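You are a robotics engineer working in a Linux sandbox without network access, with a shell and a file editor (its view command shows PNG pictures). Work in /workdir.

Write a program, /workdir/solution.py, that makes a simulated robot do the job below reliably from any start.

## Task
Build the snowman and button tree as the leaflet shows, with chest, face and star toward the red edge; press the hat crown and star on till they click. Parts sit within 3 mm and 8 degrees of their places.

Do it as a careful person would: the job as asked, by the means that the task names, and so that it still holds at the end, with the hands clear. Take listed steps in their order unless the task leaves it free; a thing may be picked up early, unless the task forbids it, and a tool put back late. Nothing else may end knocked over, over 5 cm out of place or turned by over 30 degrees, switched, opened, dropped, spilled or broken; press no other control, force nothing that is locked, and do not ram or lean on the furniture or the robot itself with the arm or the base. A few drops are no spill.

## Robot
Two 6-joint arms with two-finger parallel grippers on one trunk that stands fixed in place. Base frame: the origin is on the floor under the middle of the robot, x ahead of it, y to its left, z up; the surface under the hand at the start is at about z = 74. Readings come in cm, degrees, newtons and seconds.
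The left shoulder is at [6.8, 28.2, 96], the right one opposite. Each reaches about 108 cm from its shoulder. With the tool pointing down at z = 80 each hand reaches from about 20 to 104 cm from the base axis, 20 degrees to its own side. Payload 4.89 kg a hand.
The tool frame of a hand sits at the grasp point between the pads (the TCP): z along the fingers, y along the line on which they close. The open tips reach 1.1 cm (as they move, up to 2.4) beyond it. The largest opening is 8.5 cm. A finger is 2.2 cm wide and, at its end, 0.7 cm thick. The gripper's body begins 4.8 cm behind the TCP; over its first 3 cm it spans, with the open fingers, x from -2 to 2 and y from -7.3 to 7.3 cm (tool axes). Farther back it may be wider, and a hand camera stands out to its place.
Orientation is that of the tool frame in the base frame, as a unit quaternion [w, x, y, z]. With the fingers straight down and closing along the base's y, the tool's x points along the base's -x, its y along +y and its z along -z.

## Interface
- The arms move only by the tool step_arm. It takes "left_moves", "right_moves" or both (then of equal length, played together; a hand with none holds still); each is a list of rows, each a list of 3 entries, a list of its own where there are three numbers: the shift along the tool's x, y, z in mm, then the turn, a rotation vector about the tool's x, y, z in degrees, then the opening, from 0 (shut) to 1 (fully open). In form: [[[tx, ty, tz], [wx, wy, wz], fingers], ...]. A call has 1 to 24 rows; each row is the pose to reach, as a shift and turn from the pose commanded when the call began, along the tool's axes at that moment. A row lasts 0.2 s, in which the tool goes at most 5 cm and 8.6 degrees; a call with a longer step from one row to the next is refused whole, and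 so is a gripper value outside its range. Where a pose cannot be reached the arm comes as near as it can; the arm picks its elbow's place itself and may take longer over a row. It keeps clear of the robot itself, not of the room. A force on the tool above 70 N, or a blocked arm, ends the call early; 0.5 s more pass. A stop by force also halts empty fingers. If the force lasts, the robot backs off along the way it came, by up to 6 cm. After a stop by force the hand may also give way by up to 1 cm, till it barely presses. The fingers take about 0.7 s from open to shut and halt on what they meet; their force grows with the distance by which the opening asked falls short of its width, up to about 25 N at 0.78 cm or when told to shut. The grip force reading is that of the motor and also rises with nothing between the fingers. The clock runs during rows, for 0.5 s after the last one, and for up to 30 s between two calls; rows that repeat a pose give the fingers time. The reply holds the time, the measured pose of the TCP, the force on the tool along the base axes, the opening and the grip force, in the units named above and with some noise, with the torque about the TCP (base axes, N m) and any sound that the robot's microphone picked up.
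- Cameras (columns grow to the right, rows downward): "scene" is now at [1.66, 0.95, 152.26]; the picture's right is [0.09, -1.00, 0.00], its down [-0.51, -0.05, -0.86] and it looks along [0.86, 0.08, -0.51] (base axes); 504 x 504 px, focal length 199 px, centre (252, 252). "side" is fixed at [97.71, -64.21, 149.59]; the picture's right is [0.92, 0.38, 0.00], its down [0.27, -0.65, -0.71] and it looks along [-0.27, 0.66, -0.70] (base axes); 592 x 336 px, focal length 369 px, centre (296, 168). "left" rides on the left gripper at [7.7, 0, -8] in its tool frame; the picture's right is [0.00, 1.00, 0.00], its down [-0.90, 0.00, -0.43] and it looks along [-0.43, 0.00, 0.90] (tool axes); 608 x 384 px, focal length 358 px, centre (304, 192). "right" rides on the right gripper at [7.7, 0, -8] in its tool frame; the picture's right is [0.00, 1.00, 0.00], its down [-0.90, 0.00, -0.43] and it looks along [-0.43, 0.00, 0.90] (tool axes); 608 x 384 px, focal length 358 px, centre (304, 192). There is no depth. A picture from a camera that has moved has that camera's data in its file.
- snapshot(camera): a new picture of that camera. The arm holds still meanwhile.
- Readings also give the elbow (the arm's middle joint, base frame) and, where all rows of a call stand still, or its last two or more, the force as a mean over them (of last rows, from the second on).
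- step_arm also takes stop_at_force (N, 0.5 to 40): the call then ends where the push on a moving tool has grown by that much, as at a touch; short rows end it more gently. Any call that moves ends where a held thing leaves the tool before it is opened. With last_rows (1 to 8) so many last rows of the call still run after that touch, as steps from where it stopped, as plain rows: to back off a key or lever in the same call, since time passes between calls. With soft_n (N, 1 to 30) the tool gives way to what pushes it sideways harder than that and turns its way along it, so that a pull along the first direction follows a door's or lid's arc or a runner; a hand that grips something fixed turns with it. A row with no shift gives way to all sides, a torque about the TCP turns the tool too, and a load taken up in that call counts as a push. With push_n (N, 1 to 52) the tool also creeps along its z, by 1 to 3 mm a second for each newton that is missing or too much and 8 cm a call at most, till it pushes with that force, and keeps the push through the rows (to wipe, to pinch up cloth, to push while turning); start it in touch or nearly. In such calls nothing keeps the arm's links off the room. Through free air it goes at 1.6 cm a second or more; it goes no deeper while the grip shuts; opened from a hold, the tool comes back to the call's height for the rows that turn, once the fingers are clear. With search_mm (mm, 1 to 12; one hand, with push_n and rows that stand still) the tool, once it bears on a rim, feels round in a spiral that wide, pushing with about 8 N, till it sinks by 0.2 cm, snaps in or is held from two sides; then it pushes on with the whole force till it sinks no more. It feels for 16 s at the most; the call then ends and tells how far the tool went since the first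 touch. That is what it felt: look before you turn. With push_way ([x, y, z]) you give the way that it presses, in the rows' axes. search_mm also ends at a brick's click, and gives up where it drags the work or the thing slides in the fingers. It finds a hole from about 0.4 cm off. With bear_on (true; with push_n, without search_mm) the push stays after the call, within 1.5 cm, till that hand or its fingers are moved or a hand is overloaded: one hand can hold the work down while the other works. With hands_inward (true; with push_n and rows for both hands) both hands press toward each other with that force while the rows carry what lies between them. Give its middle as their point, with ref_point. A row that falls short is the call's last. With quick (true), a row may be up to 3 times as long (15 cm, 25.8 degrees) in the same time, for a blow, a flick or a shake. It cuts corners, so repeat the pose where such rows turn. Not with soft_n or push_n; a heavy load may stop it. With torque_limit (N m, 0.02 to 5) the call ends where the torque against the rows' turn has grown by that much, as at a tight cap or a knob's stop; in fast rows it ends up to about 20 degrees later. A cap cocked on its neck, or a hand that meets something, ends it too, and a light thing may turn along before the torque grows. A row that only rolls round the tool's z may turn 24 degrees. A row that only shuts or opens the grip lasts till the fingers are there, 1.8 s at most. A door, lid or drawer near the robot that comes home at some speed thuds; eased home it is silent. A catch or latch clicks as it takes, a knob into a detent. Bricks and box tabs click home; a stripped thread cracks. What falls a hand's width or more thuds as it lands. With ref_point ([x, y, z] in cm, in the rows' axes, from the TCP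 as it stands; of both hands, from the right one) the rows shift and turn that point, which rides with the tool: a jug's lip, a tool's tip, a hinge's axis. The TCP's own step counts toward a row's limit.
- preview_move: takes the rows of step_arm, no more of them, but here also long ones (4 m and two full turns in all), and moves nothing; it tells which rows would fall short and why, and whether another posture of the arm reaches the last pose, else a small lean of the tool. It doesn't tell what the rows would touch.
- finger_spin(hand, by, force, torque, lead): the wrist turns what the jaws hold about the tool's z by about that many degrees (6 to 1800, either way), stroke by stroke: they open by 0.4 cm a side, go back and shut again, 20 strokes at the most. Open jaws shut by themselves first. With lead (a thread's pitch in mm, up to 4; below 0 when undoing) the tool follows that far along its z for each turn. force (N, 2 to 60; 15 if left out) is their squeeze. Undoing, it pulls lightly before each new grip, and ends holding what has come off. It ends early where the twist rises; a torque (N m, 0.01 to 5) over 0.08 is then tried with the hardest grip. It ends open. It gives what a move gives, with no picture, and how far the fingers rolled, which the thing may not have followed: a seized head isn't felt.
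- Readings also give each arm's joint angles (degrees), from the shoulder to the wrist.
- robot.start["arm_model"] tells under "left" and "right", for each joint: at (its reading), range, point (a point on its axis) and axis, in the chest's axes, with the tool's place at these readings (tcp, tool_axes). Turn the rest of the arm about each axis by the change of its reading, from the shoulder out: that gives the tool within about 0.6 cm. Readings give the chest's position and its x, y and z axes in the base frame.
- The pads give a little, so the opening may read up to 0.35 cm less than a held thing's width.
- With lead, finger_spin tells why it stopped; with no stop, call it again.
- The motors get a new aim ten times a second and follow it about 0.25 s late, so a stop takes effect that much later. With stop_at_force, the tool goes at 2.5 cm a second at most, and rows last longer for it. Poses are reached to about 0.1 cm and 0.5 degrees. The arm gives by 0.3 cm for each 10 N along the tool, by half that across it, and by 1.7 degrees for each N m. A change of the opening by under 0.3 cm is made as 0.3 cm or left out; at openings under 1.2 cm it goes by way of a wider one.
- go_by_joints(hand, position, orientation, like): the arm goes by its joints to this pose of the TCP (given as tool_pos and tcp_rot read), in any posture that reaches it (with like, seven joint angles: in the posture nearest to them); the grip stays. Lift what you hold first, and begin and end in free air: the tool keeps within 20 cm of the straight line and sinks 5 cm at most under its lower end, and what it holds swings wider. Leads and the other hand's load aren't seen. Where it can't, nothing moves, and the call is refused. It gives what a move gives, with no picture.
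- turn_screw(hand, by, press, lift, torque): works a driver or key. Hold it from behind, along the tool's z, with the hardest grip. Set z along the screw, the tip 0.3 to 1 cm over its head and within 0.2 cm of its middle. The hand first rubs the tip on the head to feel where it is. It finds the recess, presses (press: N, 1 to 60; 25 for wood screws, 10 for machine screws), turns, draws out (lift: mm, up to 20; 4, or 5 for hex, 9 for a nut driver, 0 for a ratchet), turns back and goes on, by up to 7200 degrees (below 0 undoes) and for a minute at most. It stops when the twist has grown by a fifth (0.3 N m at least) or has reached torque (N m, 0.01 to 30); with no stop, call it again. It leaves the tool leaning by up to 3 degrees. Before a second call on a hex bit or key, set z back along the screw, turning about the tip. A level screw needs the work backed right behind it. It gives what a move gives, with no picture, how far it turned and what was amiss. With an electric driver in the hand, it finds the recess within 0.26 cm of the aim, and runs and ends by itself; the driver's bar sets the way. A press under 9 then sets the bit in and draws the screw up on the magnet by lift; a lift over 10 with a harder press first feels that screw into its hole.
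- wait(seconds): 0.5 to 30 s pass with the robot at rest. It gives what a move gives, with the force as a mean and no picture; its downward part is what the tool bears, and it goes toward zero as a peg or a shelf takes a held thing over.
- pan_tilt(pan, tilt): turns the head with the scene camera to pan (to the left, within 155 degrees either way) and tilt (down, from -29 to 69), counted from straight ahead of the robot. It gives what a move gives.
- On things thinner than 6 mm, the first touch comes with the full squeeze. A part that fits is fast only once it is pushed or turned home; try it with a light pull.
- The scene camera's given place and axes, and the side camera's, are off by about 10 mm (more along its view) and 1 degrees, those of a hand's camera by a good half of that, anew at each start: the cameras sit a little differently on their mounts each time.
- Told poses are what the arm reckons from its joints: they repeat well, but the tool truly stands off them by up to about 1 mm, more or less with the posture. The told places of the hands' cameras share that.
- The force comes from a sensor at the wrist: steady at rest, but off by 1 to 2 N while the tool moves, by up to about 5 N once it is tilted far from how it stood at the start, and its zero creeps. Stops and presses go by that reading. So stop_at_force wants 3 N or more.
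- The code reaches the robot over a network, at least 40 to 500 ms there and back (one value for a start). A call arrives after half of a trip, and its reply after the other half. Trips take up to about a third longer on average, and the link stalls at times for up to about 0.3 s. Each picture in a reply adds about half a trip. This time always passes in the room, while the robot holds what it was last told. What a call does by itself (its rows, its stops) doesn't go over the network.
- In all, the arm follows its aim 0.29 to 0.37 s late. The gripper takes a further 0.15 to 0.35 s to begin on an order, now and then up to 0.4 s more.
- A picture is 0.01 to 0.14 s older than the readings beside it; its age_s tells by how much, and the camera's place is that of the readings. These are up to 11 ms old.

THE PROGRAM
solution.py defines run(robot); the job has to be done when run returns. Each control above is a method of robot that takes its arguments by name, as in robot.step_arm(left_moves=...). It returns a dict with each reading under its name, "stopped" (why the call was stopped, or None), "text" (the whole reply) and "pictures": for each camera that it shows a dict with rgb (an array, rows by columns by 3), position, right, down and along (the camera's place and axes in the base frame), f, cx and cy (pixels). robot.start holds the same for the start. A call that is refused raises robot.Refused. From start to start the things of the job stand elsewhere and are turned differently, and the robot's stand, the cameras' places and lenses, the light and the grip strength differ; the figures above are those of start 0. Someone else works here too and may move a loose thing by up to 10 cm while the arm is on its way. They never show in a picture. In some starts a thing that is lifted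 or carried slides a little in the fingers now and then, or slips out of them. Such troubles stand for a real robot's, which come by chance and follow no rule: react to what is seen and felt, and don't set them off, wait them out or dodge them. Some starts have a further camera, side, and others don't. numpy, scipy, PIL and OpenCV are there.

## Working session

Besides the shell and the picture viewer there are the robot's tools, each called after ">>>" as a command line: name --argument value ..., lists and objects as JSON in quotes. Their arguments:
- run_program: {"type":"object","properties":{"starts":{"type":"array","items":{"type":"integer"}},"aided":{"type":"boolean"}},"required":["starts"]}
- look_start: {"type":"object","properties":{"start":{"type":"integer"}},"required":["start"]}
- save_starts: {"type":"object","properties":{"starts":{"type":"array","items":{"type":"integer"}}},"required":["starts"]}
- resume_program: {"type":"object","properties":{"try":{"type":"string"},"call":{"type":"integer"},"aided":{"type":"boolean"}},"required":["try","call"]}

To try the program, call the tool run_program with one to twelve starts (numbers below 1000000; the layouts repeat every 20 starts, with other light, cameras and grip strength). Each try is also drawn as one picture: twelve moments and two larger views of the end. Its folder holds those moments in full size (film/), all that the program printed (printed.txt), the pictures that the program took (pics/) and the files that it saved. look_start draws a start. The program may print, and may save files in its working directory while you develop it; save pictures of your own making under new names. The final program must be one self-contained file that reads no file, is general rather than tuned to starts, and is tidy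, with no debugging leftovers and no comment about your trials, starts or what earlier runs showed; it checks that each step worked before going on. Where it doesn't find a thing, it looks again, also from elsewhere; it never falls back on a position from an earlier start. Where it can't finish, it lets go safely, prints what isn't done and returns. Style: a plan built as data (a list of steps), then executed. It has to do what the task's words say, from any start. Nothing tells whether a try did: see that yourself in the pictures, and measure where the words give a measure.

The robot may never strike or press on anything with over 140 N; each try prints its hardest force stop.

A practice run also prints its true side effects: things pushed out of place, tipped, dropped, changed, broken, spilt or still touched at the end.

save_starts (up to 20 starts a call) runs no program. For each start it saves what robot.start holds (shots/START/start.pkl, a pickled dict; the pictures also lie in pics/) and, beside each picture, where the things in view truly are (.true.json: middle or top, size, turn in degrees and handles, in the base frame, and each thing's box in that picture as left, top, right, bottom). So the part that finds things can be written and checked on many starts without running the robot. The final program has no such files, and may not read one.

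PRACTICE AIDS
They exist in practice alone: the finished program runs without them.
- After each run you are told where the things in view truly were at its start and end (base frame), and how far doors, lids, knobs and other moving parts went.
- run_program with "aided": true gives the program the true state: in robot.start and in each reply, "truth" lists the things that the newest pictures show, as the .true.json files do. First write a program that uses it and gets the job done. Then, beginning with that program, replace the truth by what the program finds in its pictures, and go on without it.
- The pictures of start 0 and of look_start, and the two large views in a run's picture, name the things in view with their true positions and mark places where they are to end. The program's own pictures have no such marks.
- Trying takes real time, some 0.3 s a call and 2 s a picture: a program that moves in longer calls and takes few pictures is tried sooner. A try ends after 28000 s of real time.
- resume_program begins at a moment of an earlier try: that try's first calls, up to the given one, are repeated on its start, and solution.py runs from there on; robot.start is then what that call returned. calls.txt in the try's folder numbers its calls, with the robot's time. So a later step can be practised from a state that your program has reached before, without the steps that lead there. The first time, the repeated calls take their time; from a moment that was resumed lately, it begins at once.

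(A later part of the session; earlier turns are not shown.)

View /workdir/v/f1708.png

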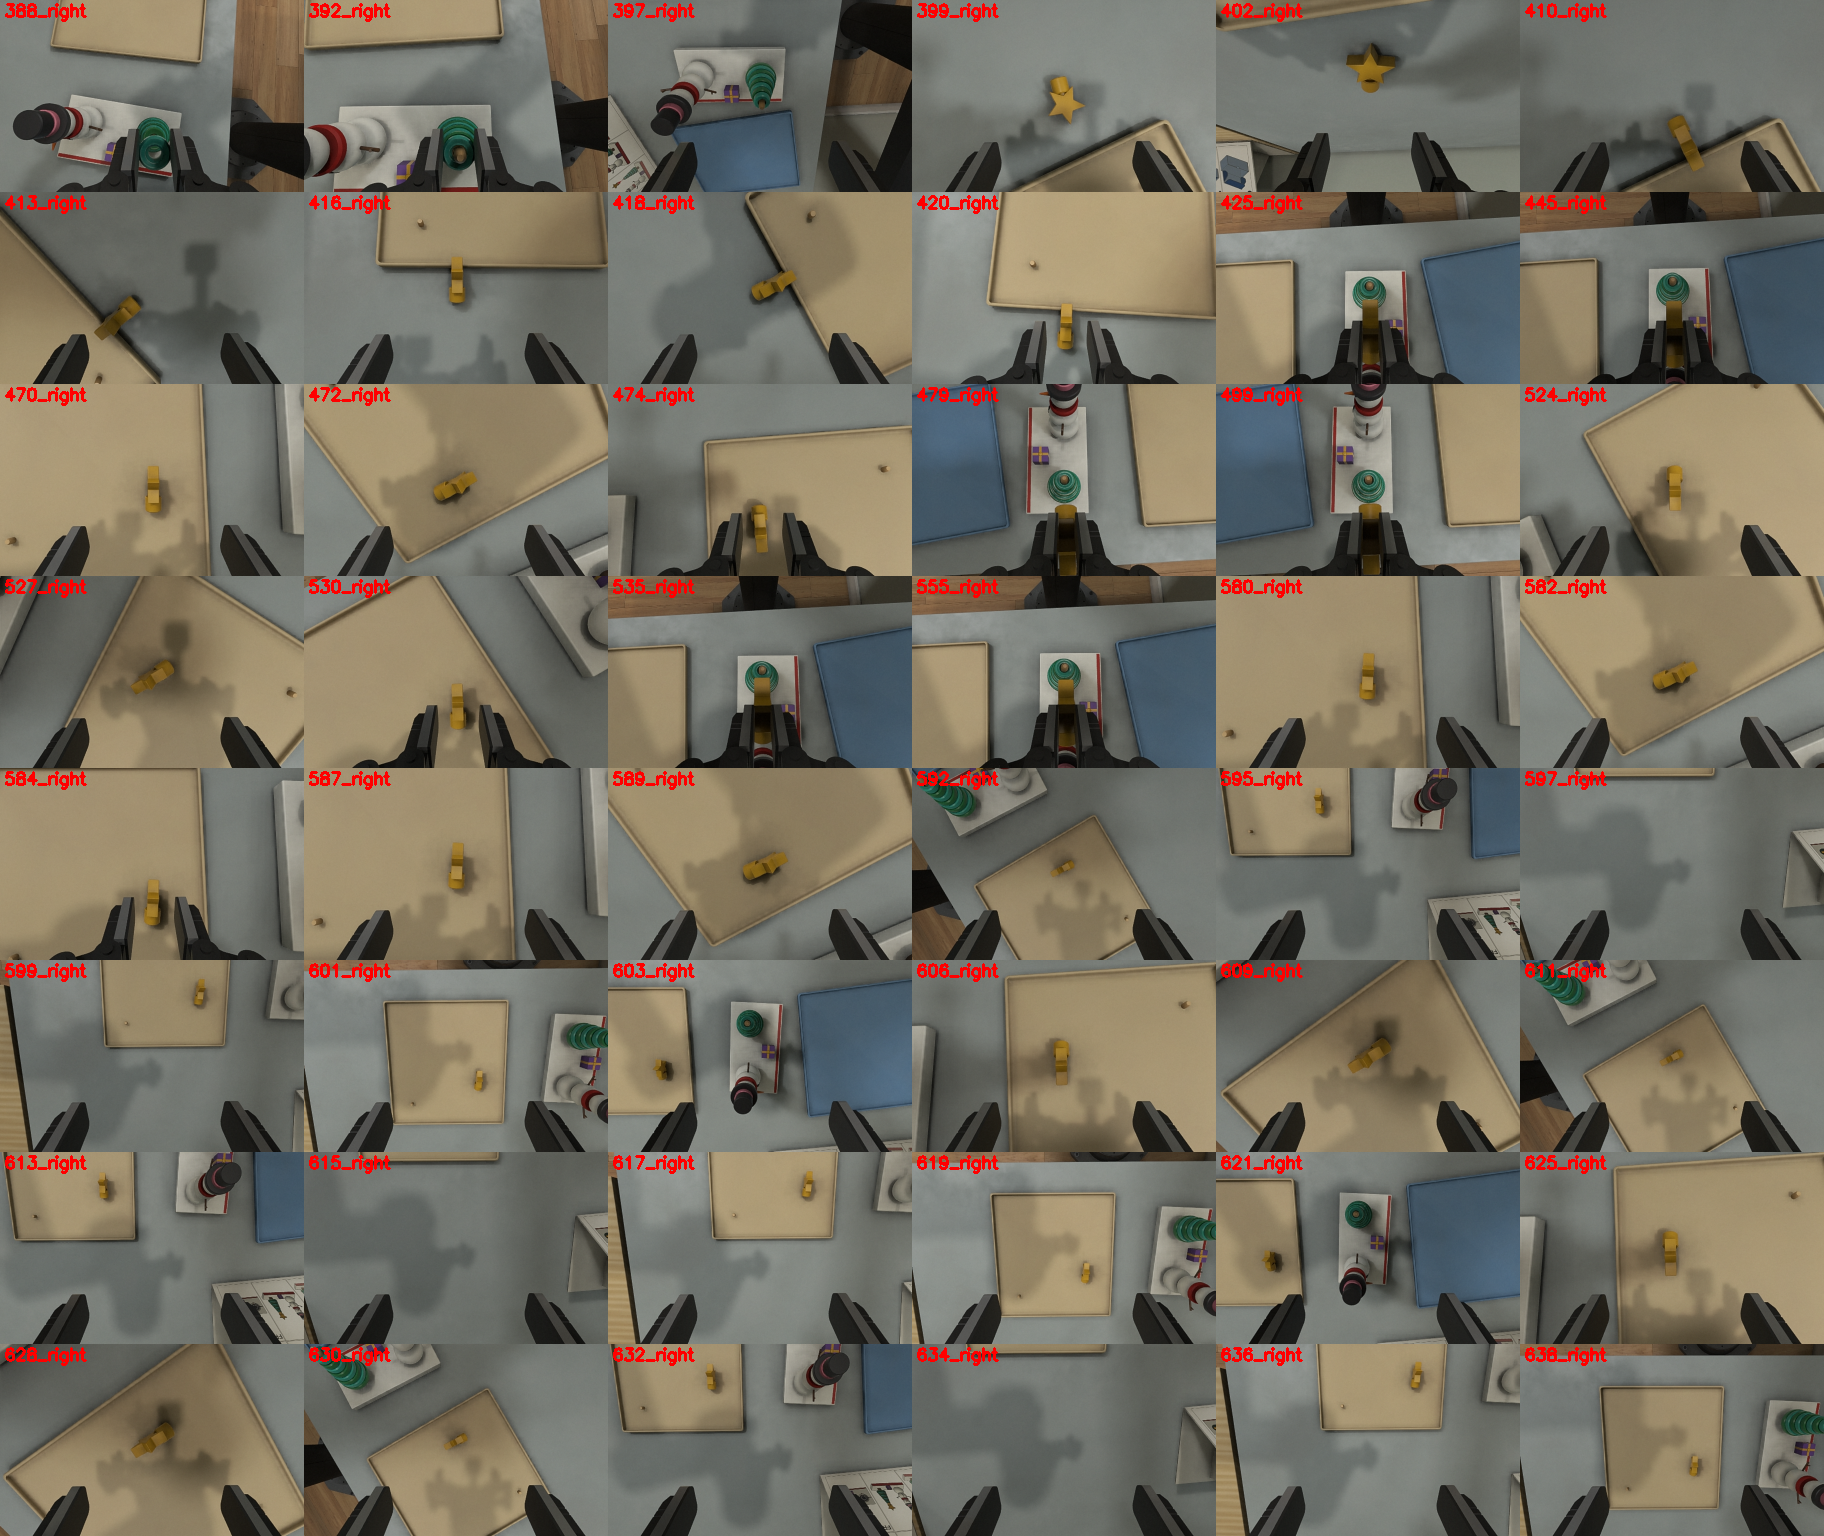

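View /workdir/v/end042.png

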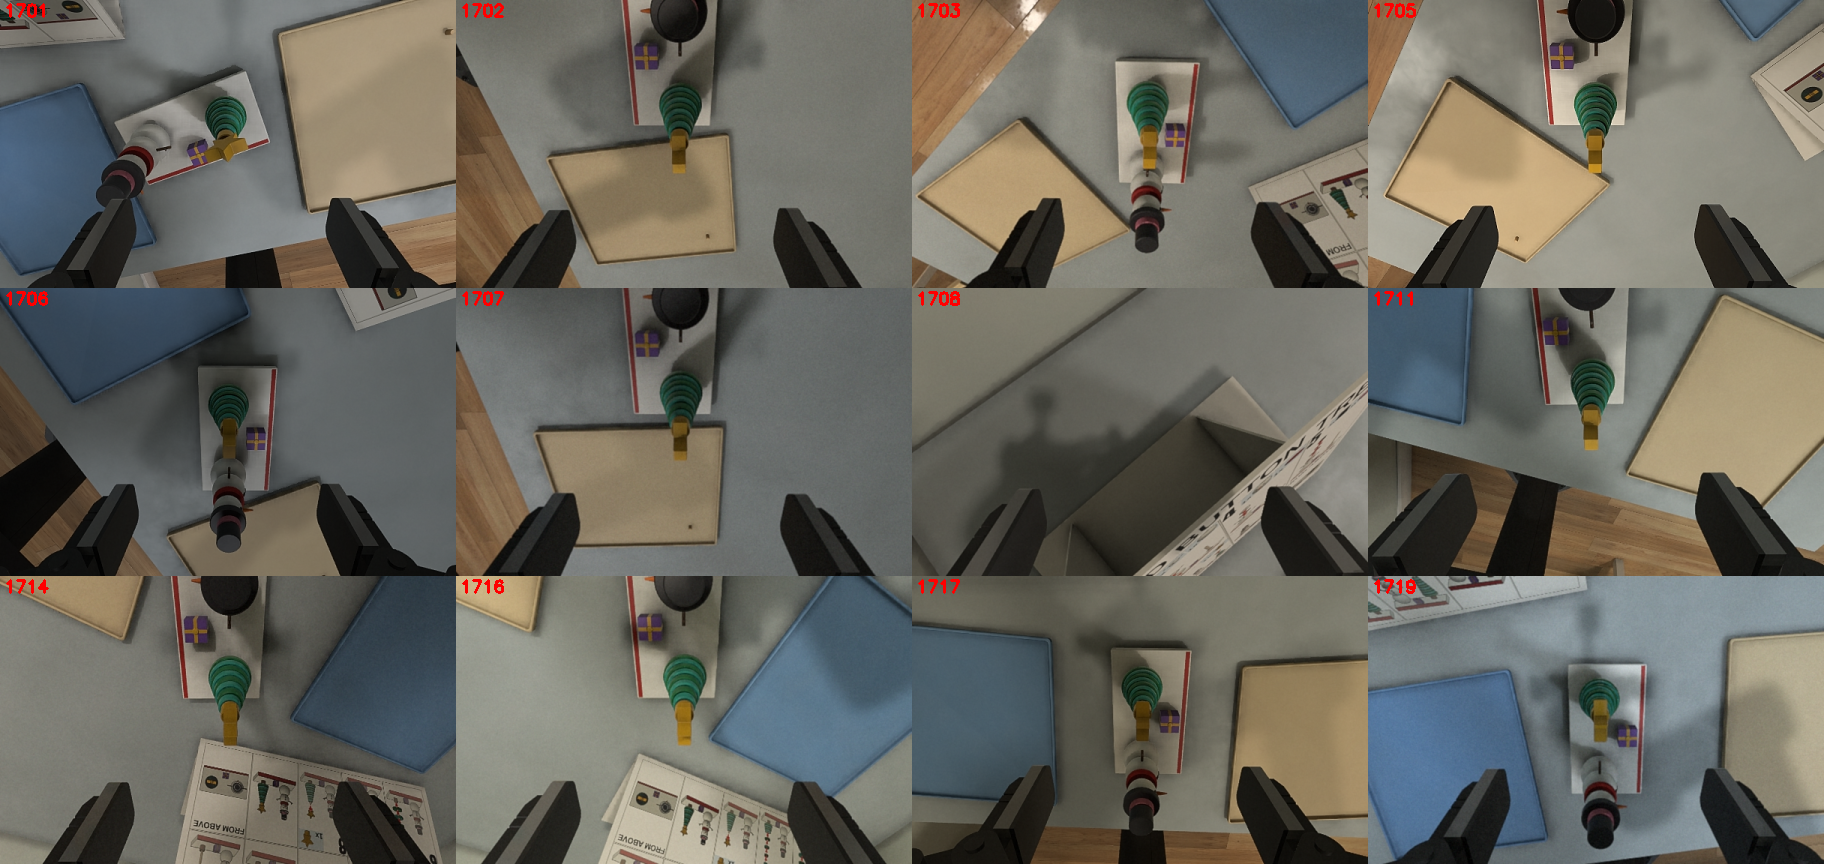

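View /workdir/runs/042_start1708/film.png

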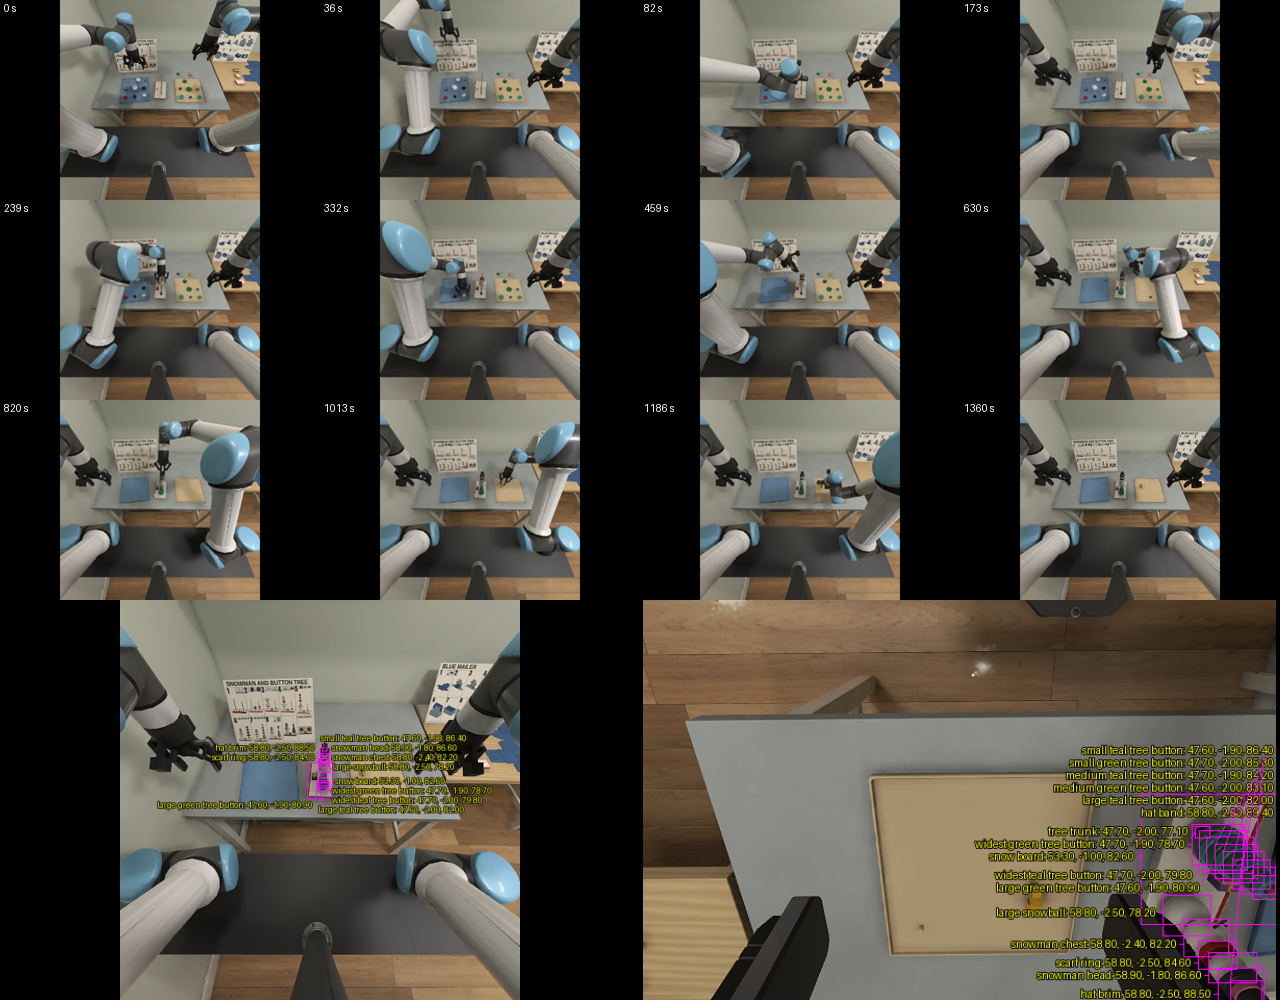

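```bash
cd /workdir && python - <<'EOF'
import cv2,numpy as np,glob
def crop(f,x,y,r,t):
    s=170/r;im=cv2.warpAffine(cv2.imread(f),np.array([[s,0,170-x*s],[0,s,170-y*s]],float),(340,340),flags=cv2.INTER_CUBIC)
    im=np.clip(im*1.3,0,255).astype(np.uint8);cv2.putText(im,t,(4,18),0,.6,(0,0,255),2);return im
p='runs/042_start1708/pics/%d_right.png'
A=[crop(p%402,310,136,65,'402 before slip'),crop(p%413,236,250,65,'413'),crop(p%418,330,190,65,'418'),crop(p%472,300,208,65,'472')]
last=lambda s:sorted(glob.glob(f'runs/042_start{s}/pics/*.png'))[-1]
B=[crop(p%582,310,204,65,'582'),crop(p%603,108,218,35,'603'),crop(last(1701),290,190,90,'1701 end'),crop(last(1716),290,150,90,'1716 end')]
cv2.imwrite('v/z1708.png',np.vstack([np.hstack(A),np.hstack(B)]))
EOF
cat runs/042_*/printed.txt | sort | uniq -c; md5sum solution.py
```

```text
      1 Stopped because the star is nowhere to be seen. Not in place: star.
     11 The snowman and the tree are built.
      1 gift: the gift did not go down its post; trying again
      1 hat band: the hat band is no longer under the fingers; trying again
      1 head: the head is no longer under the fingers; trying again
      1 large teal button: the large teal button is no longer under the fingers; trying again
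      2 snowball: the snowball cannot be placed in this grip; trying again
      6 star: the star did not go down its post; trying again
      1 star: the star is no longer under the fingers; trying again
      2 star: the star slipped out of the fingers; trying again
ba25eac181fac5b34b76bfd99f8aa57d  solution.py
```

View /workdir/v/z1708.png

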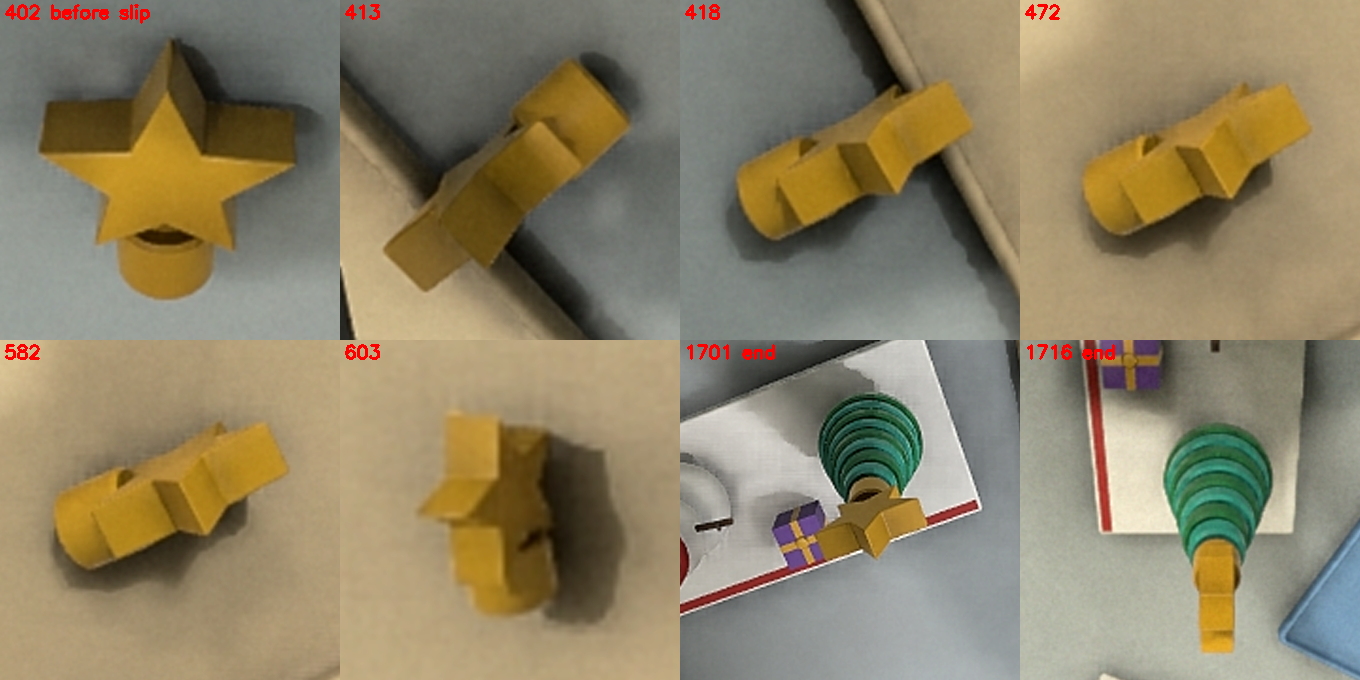

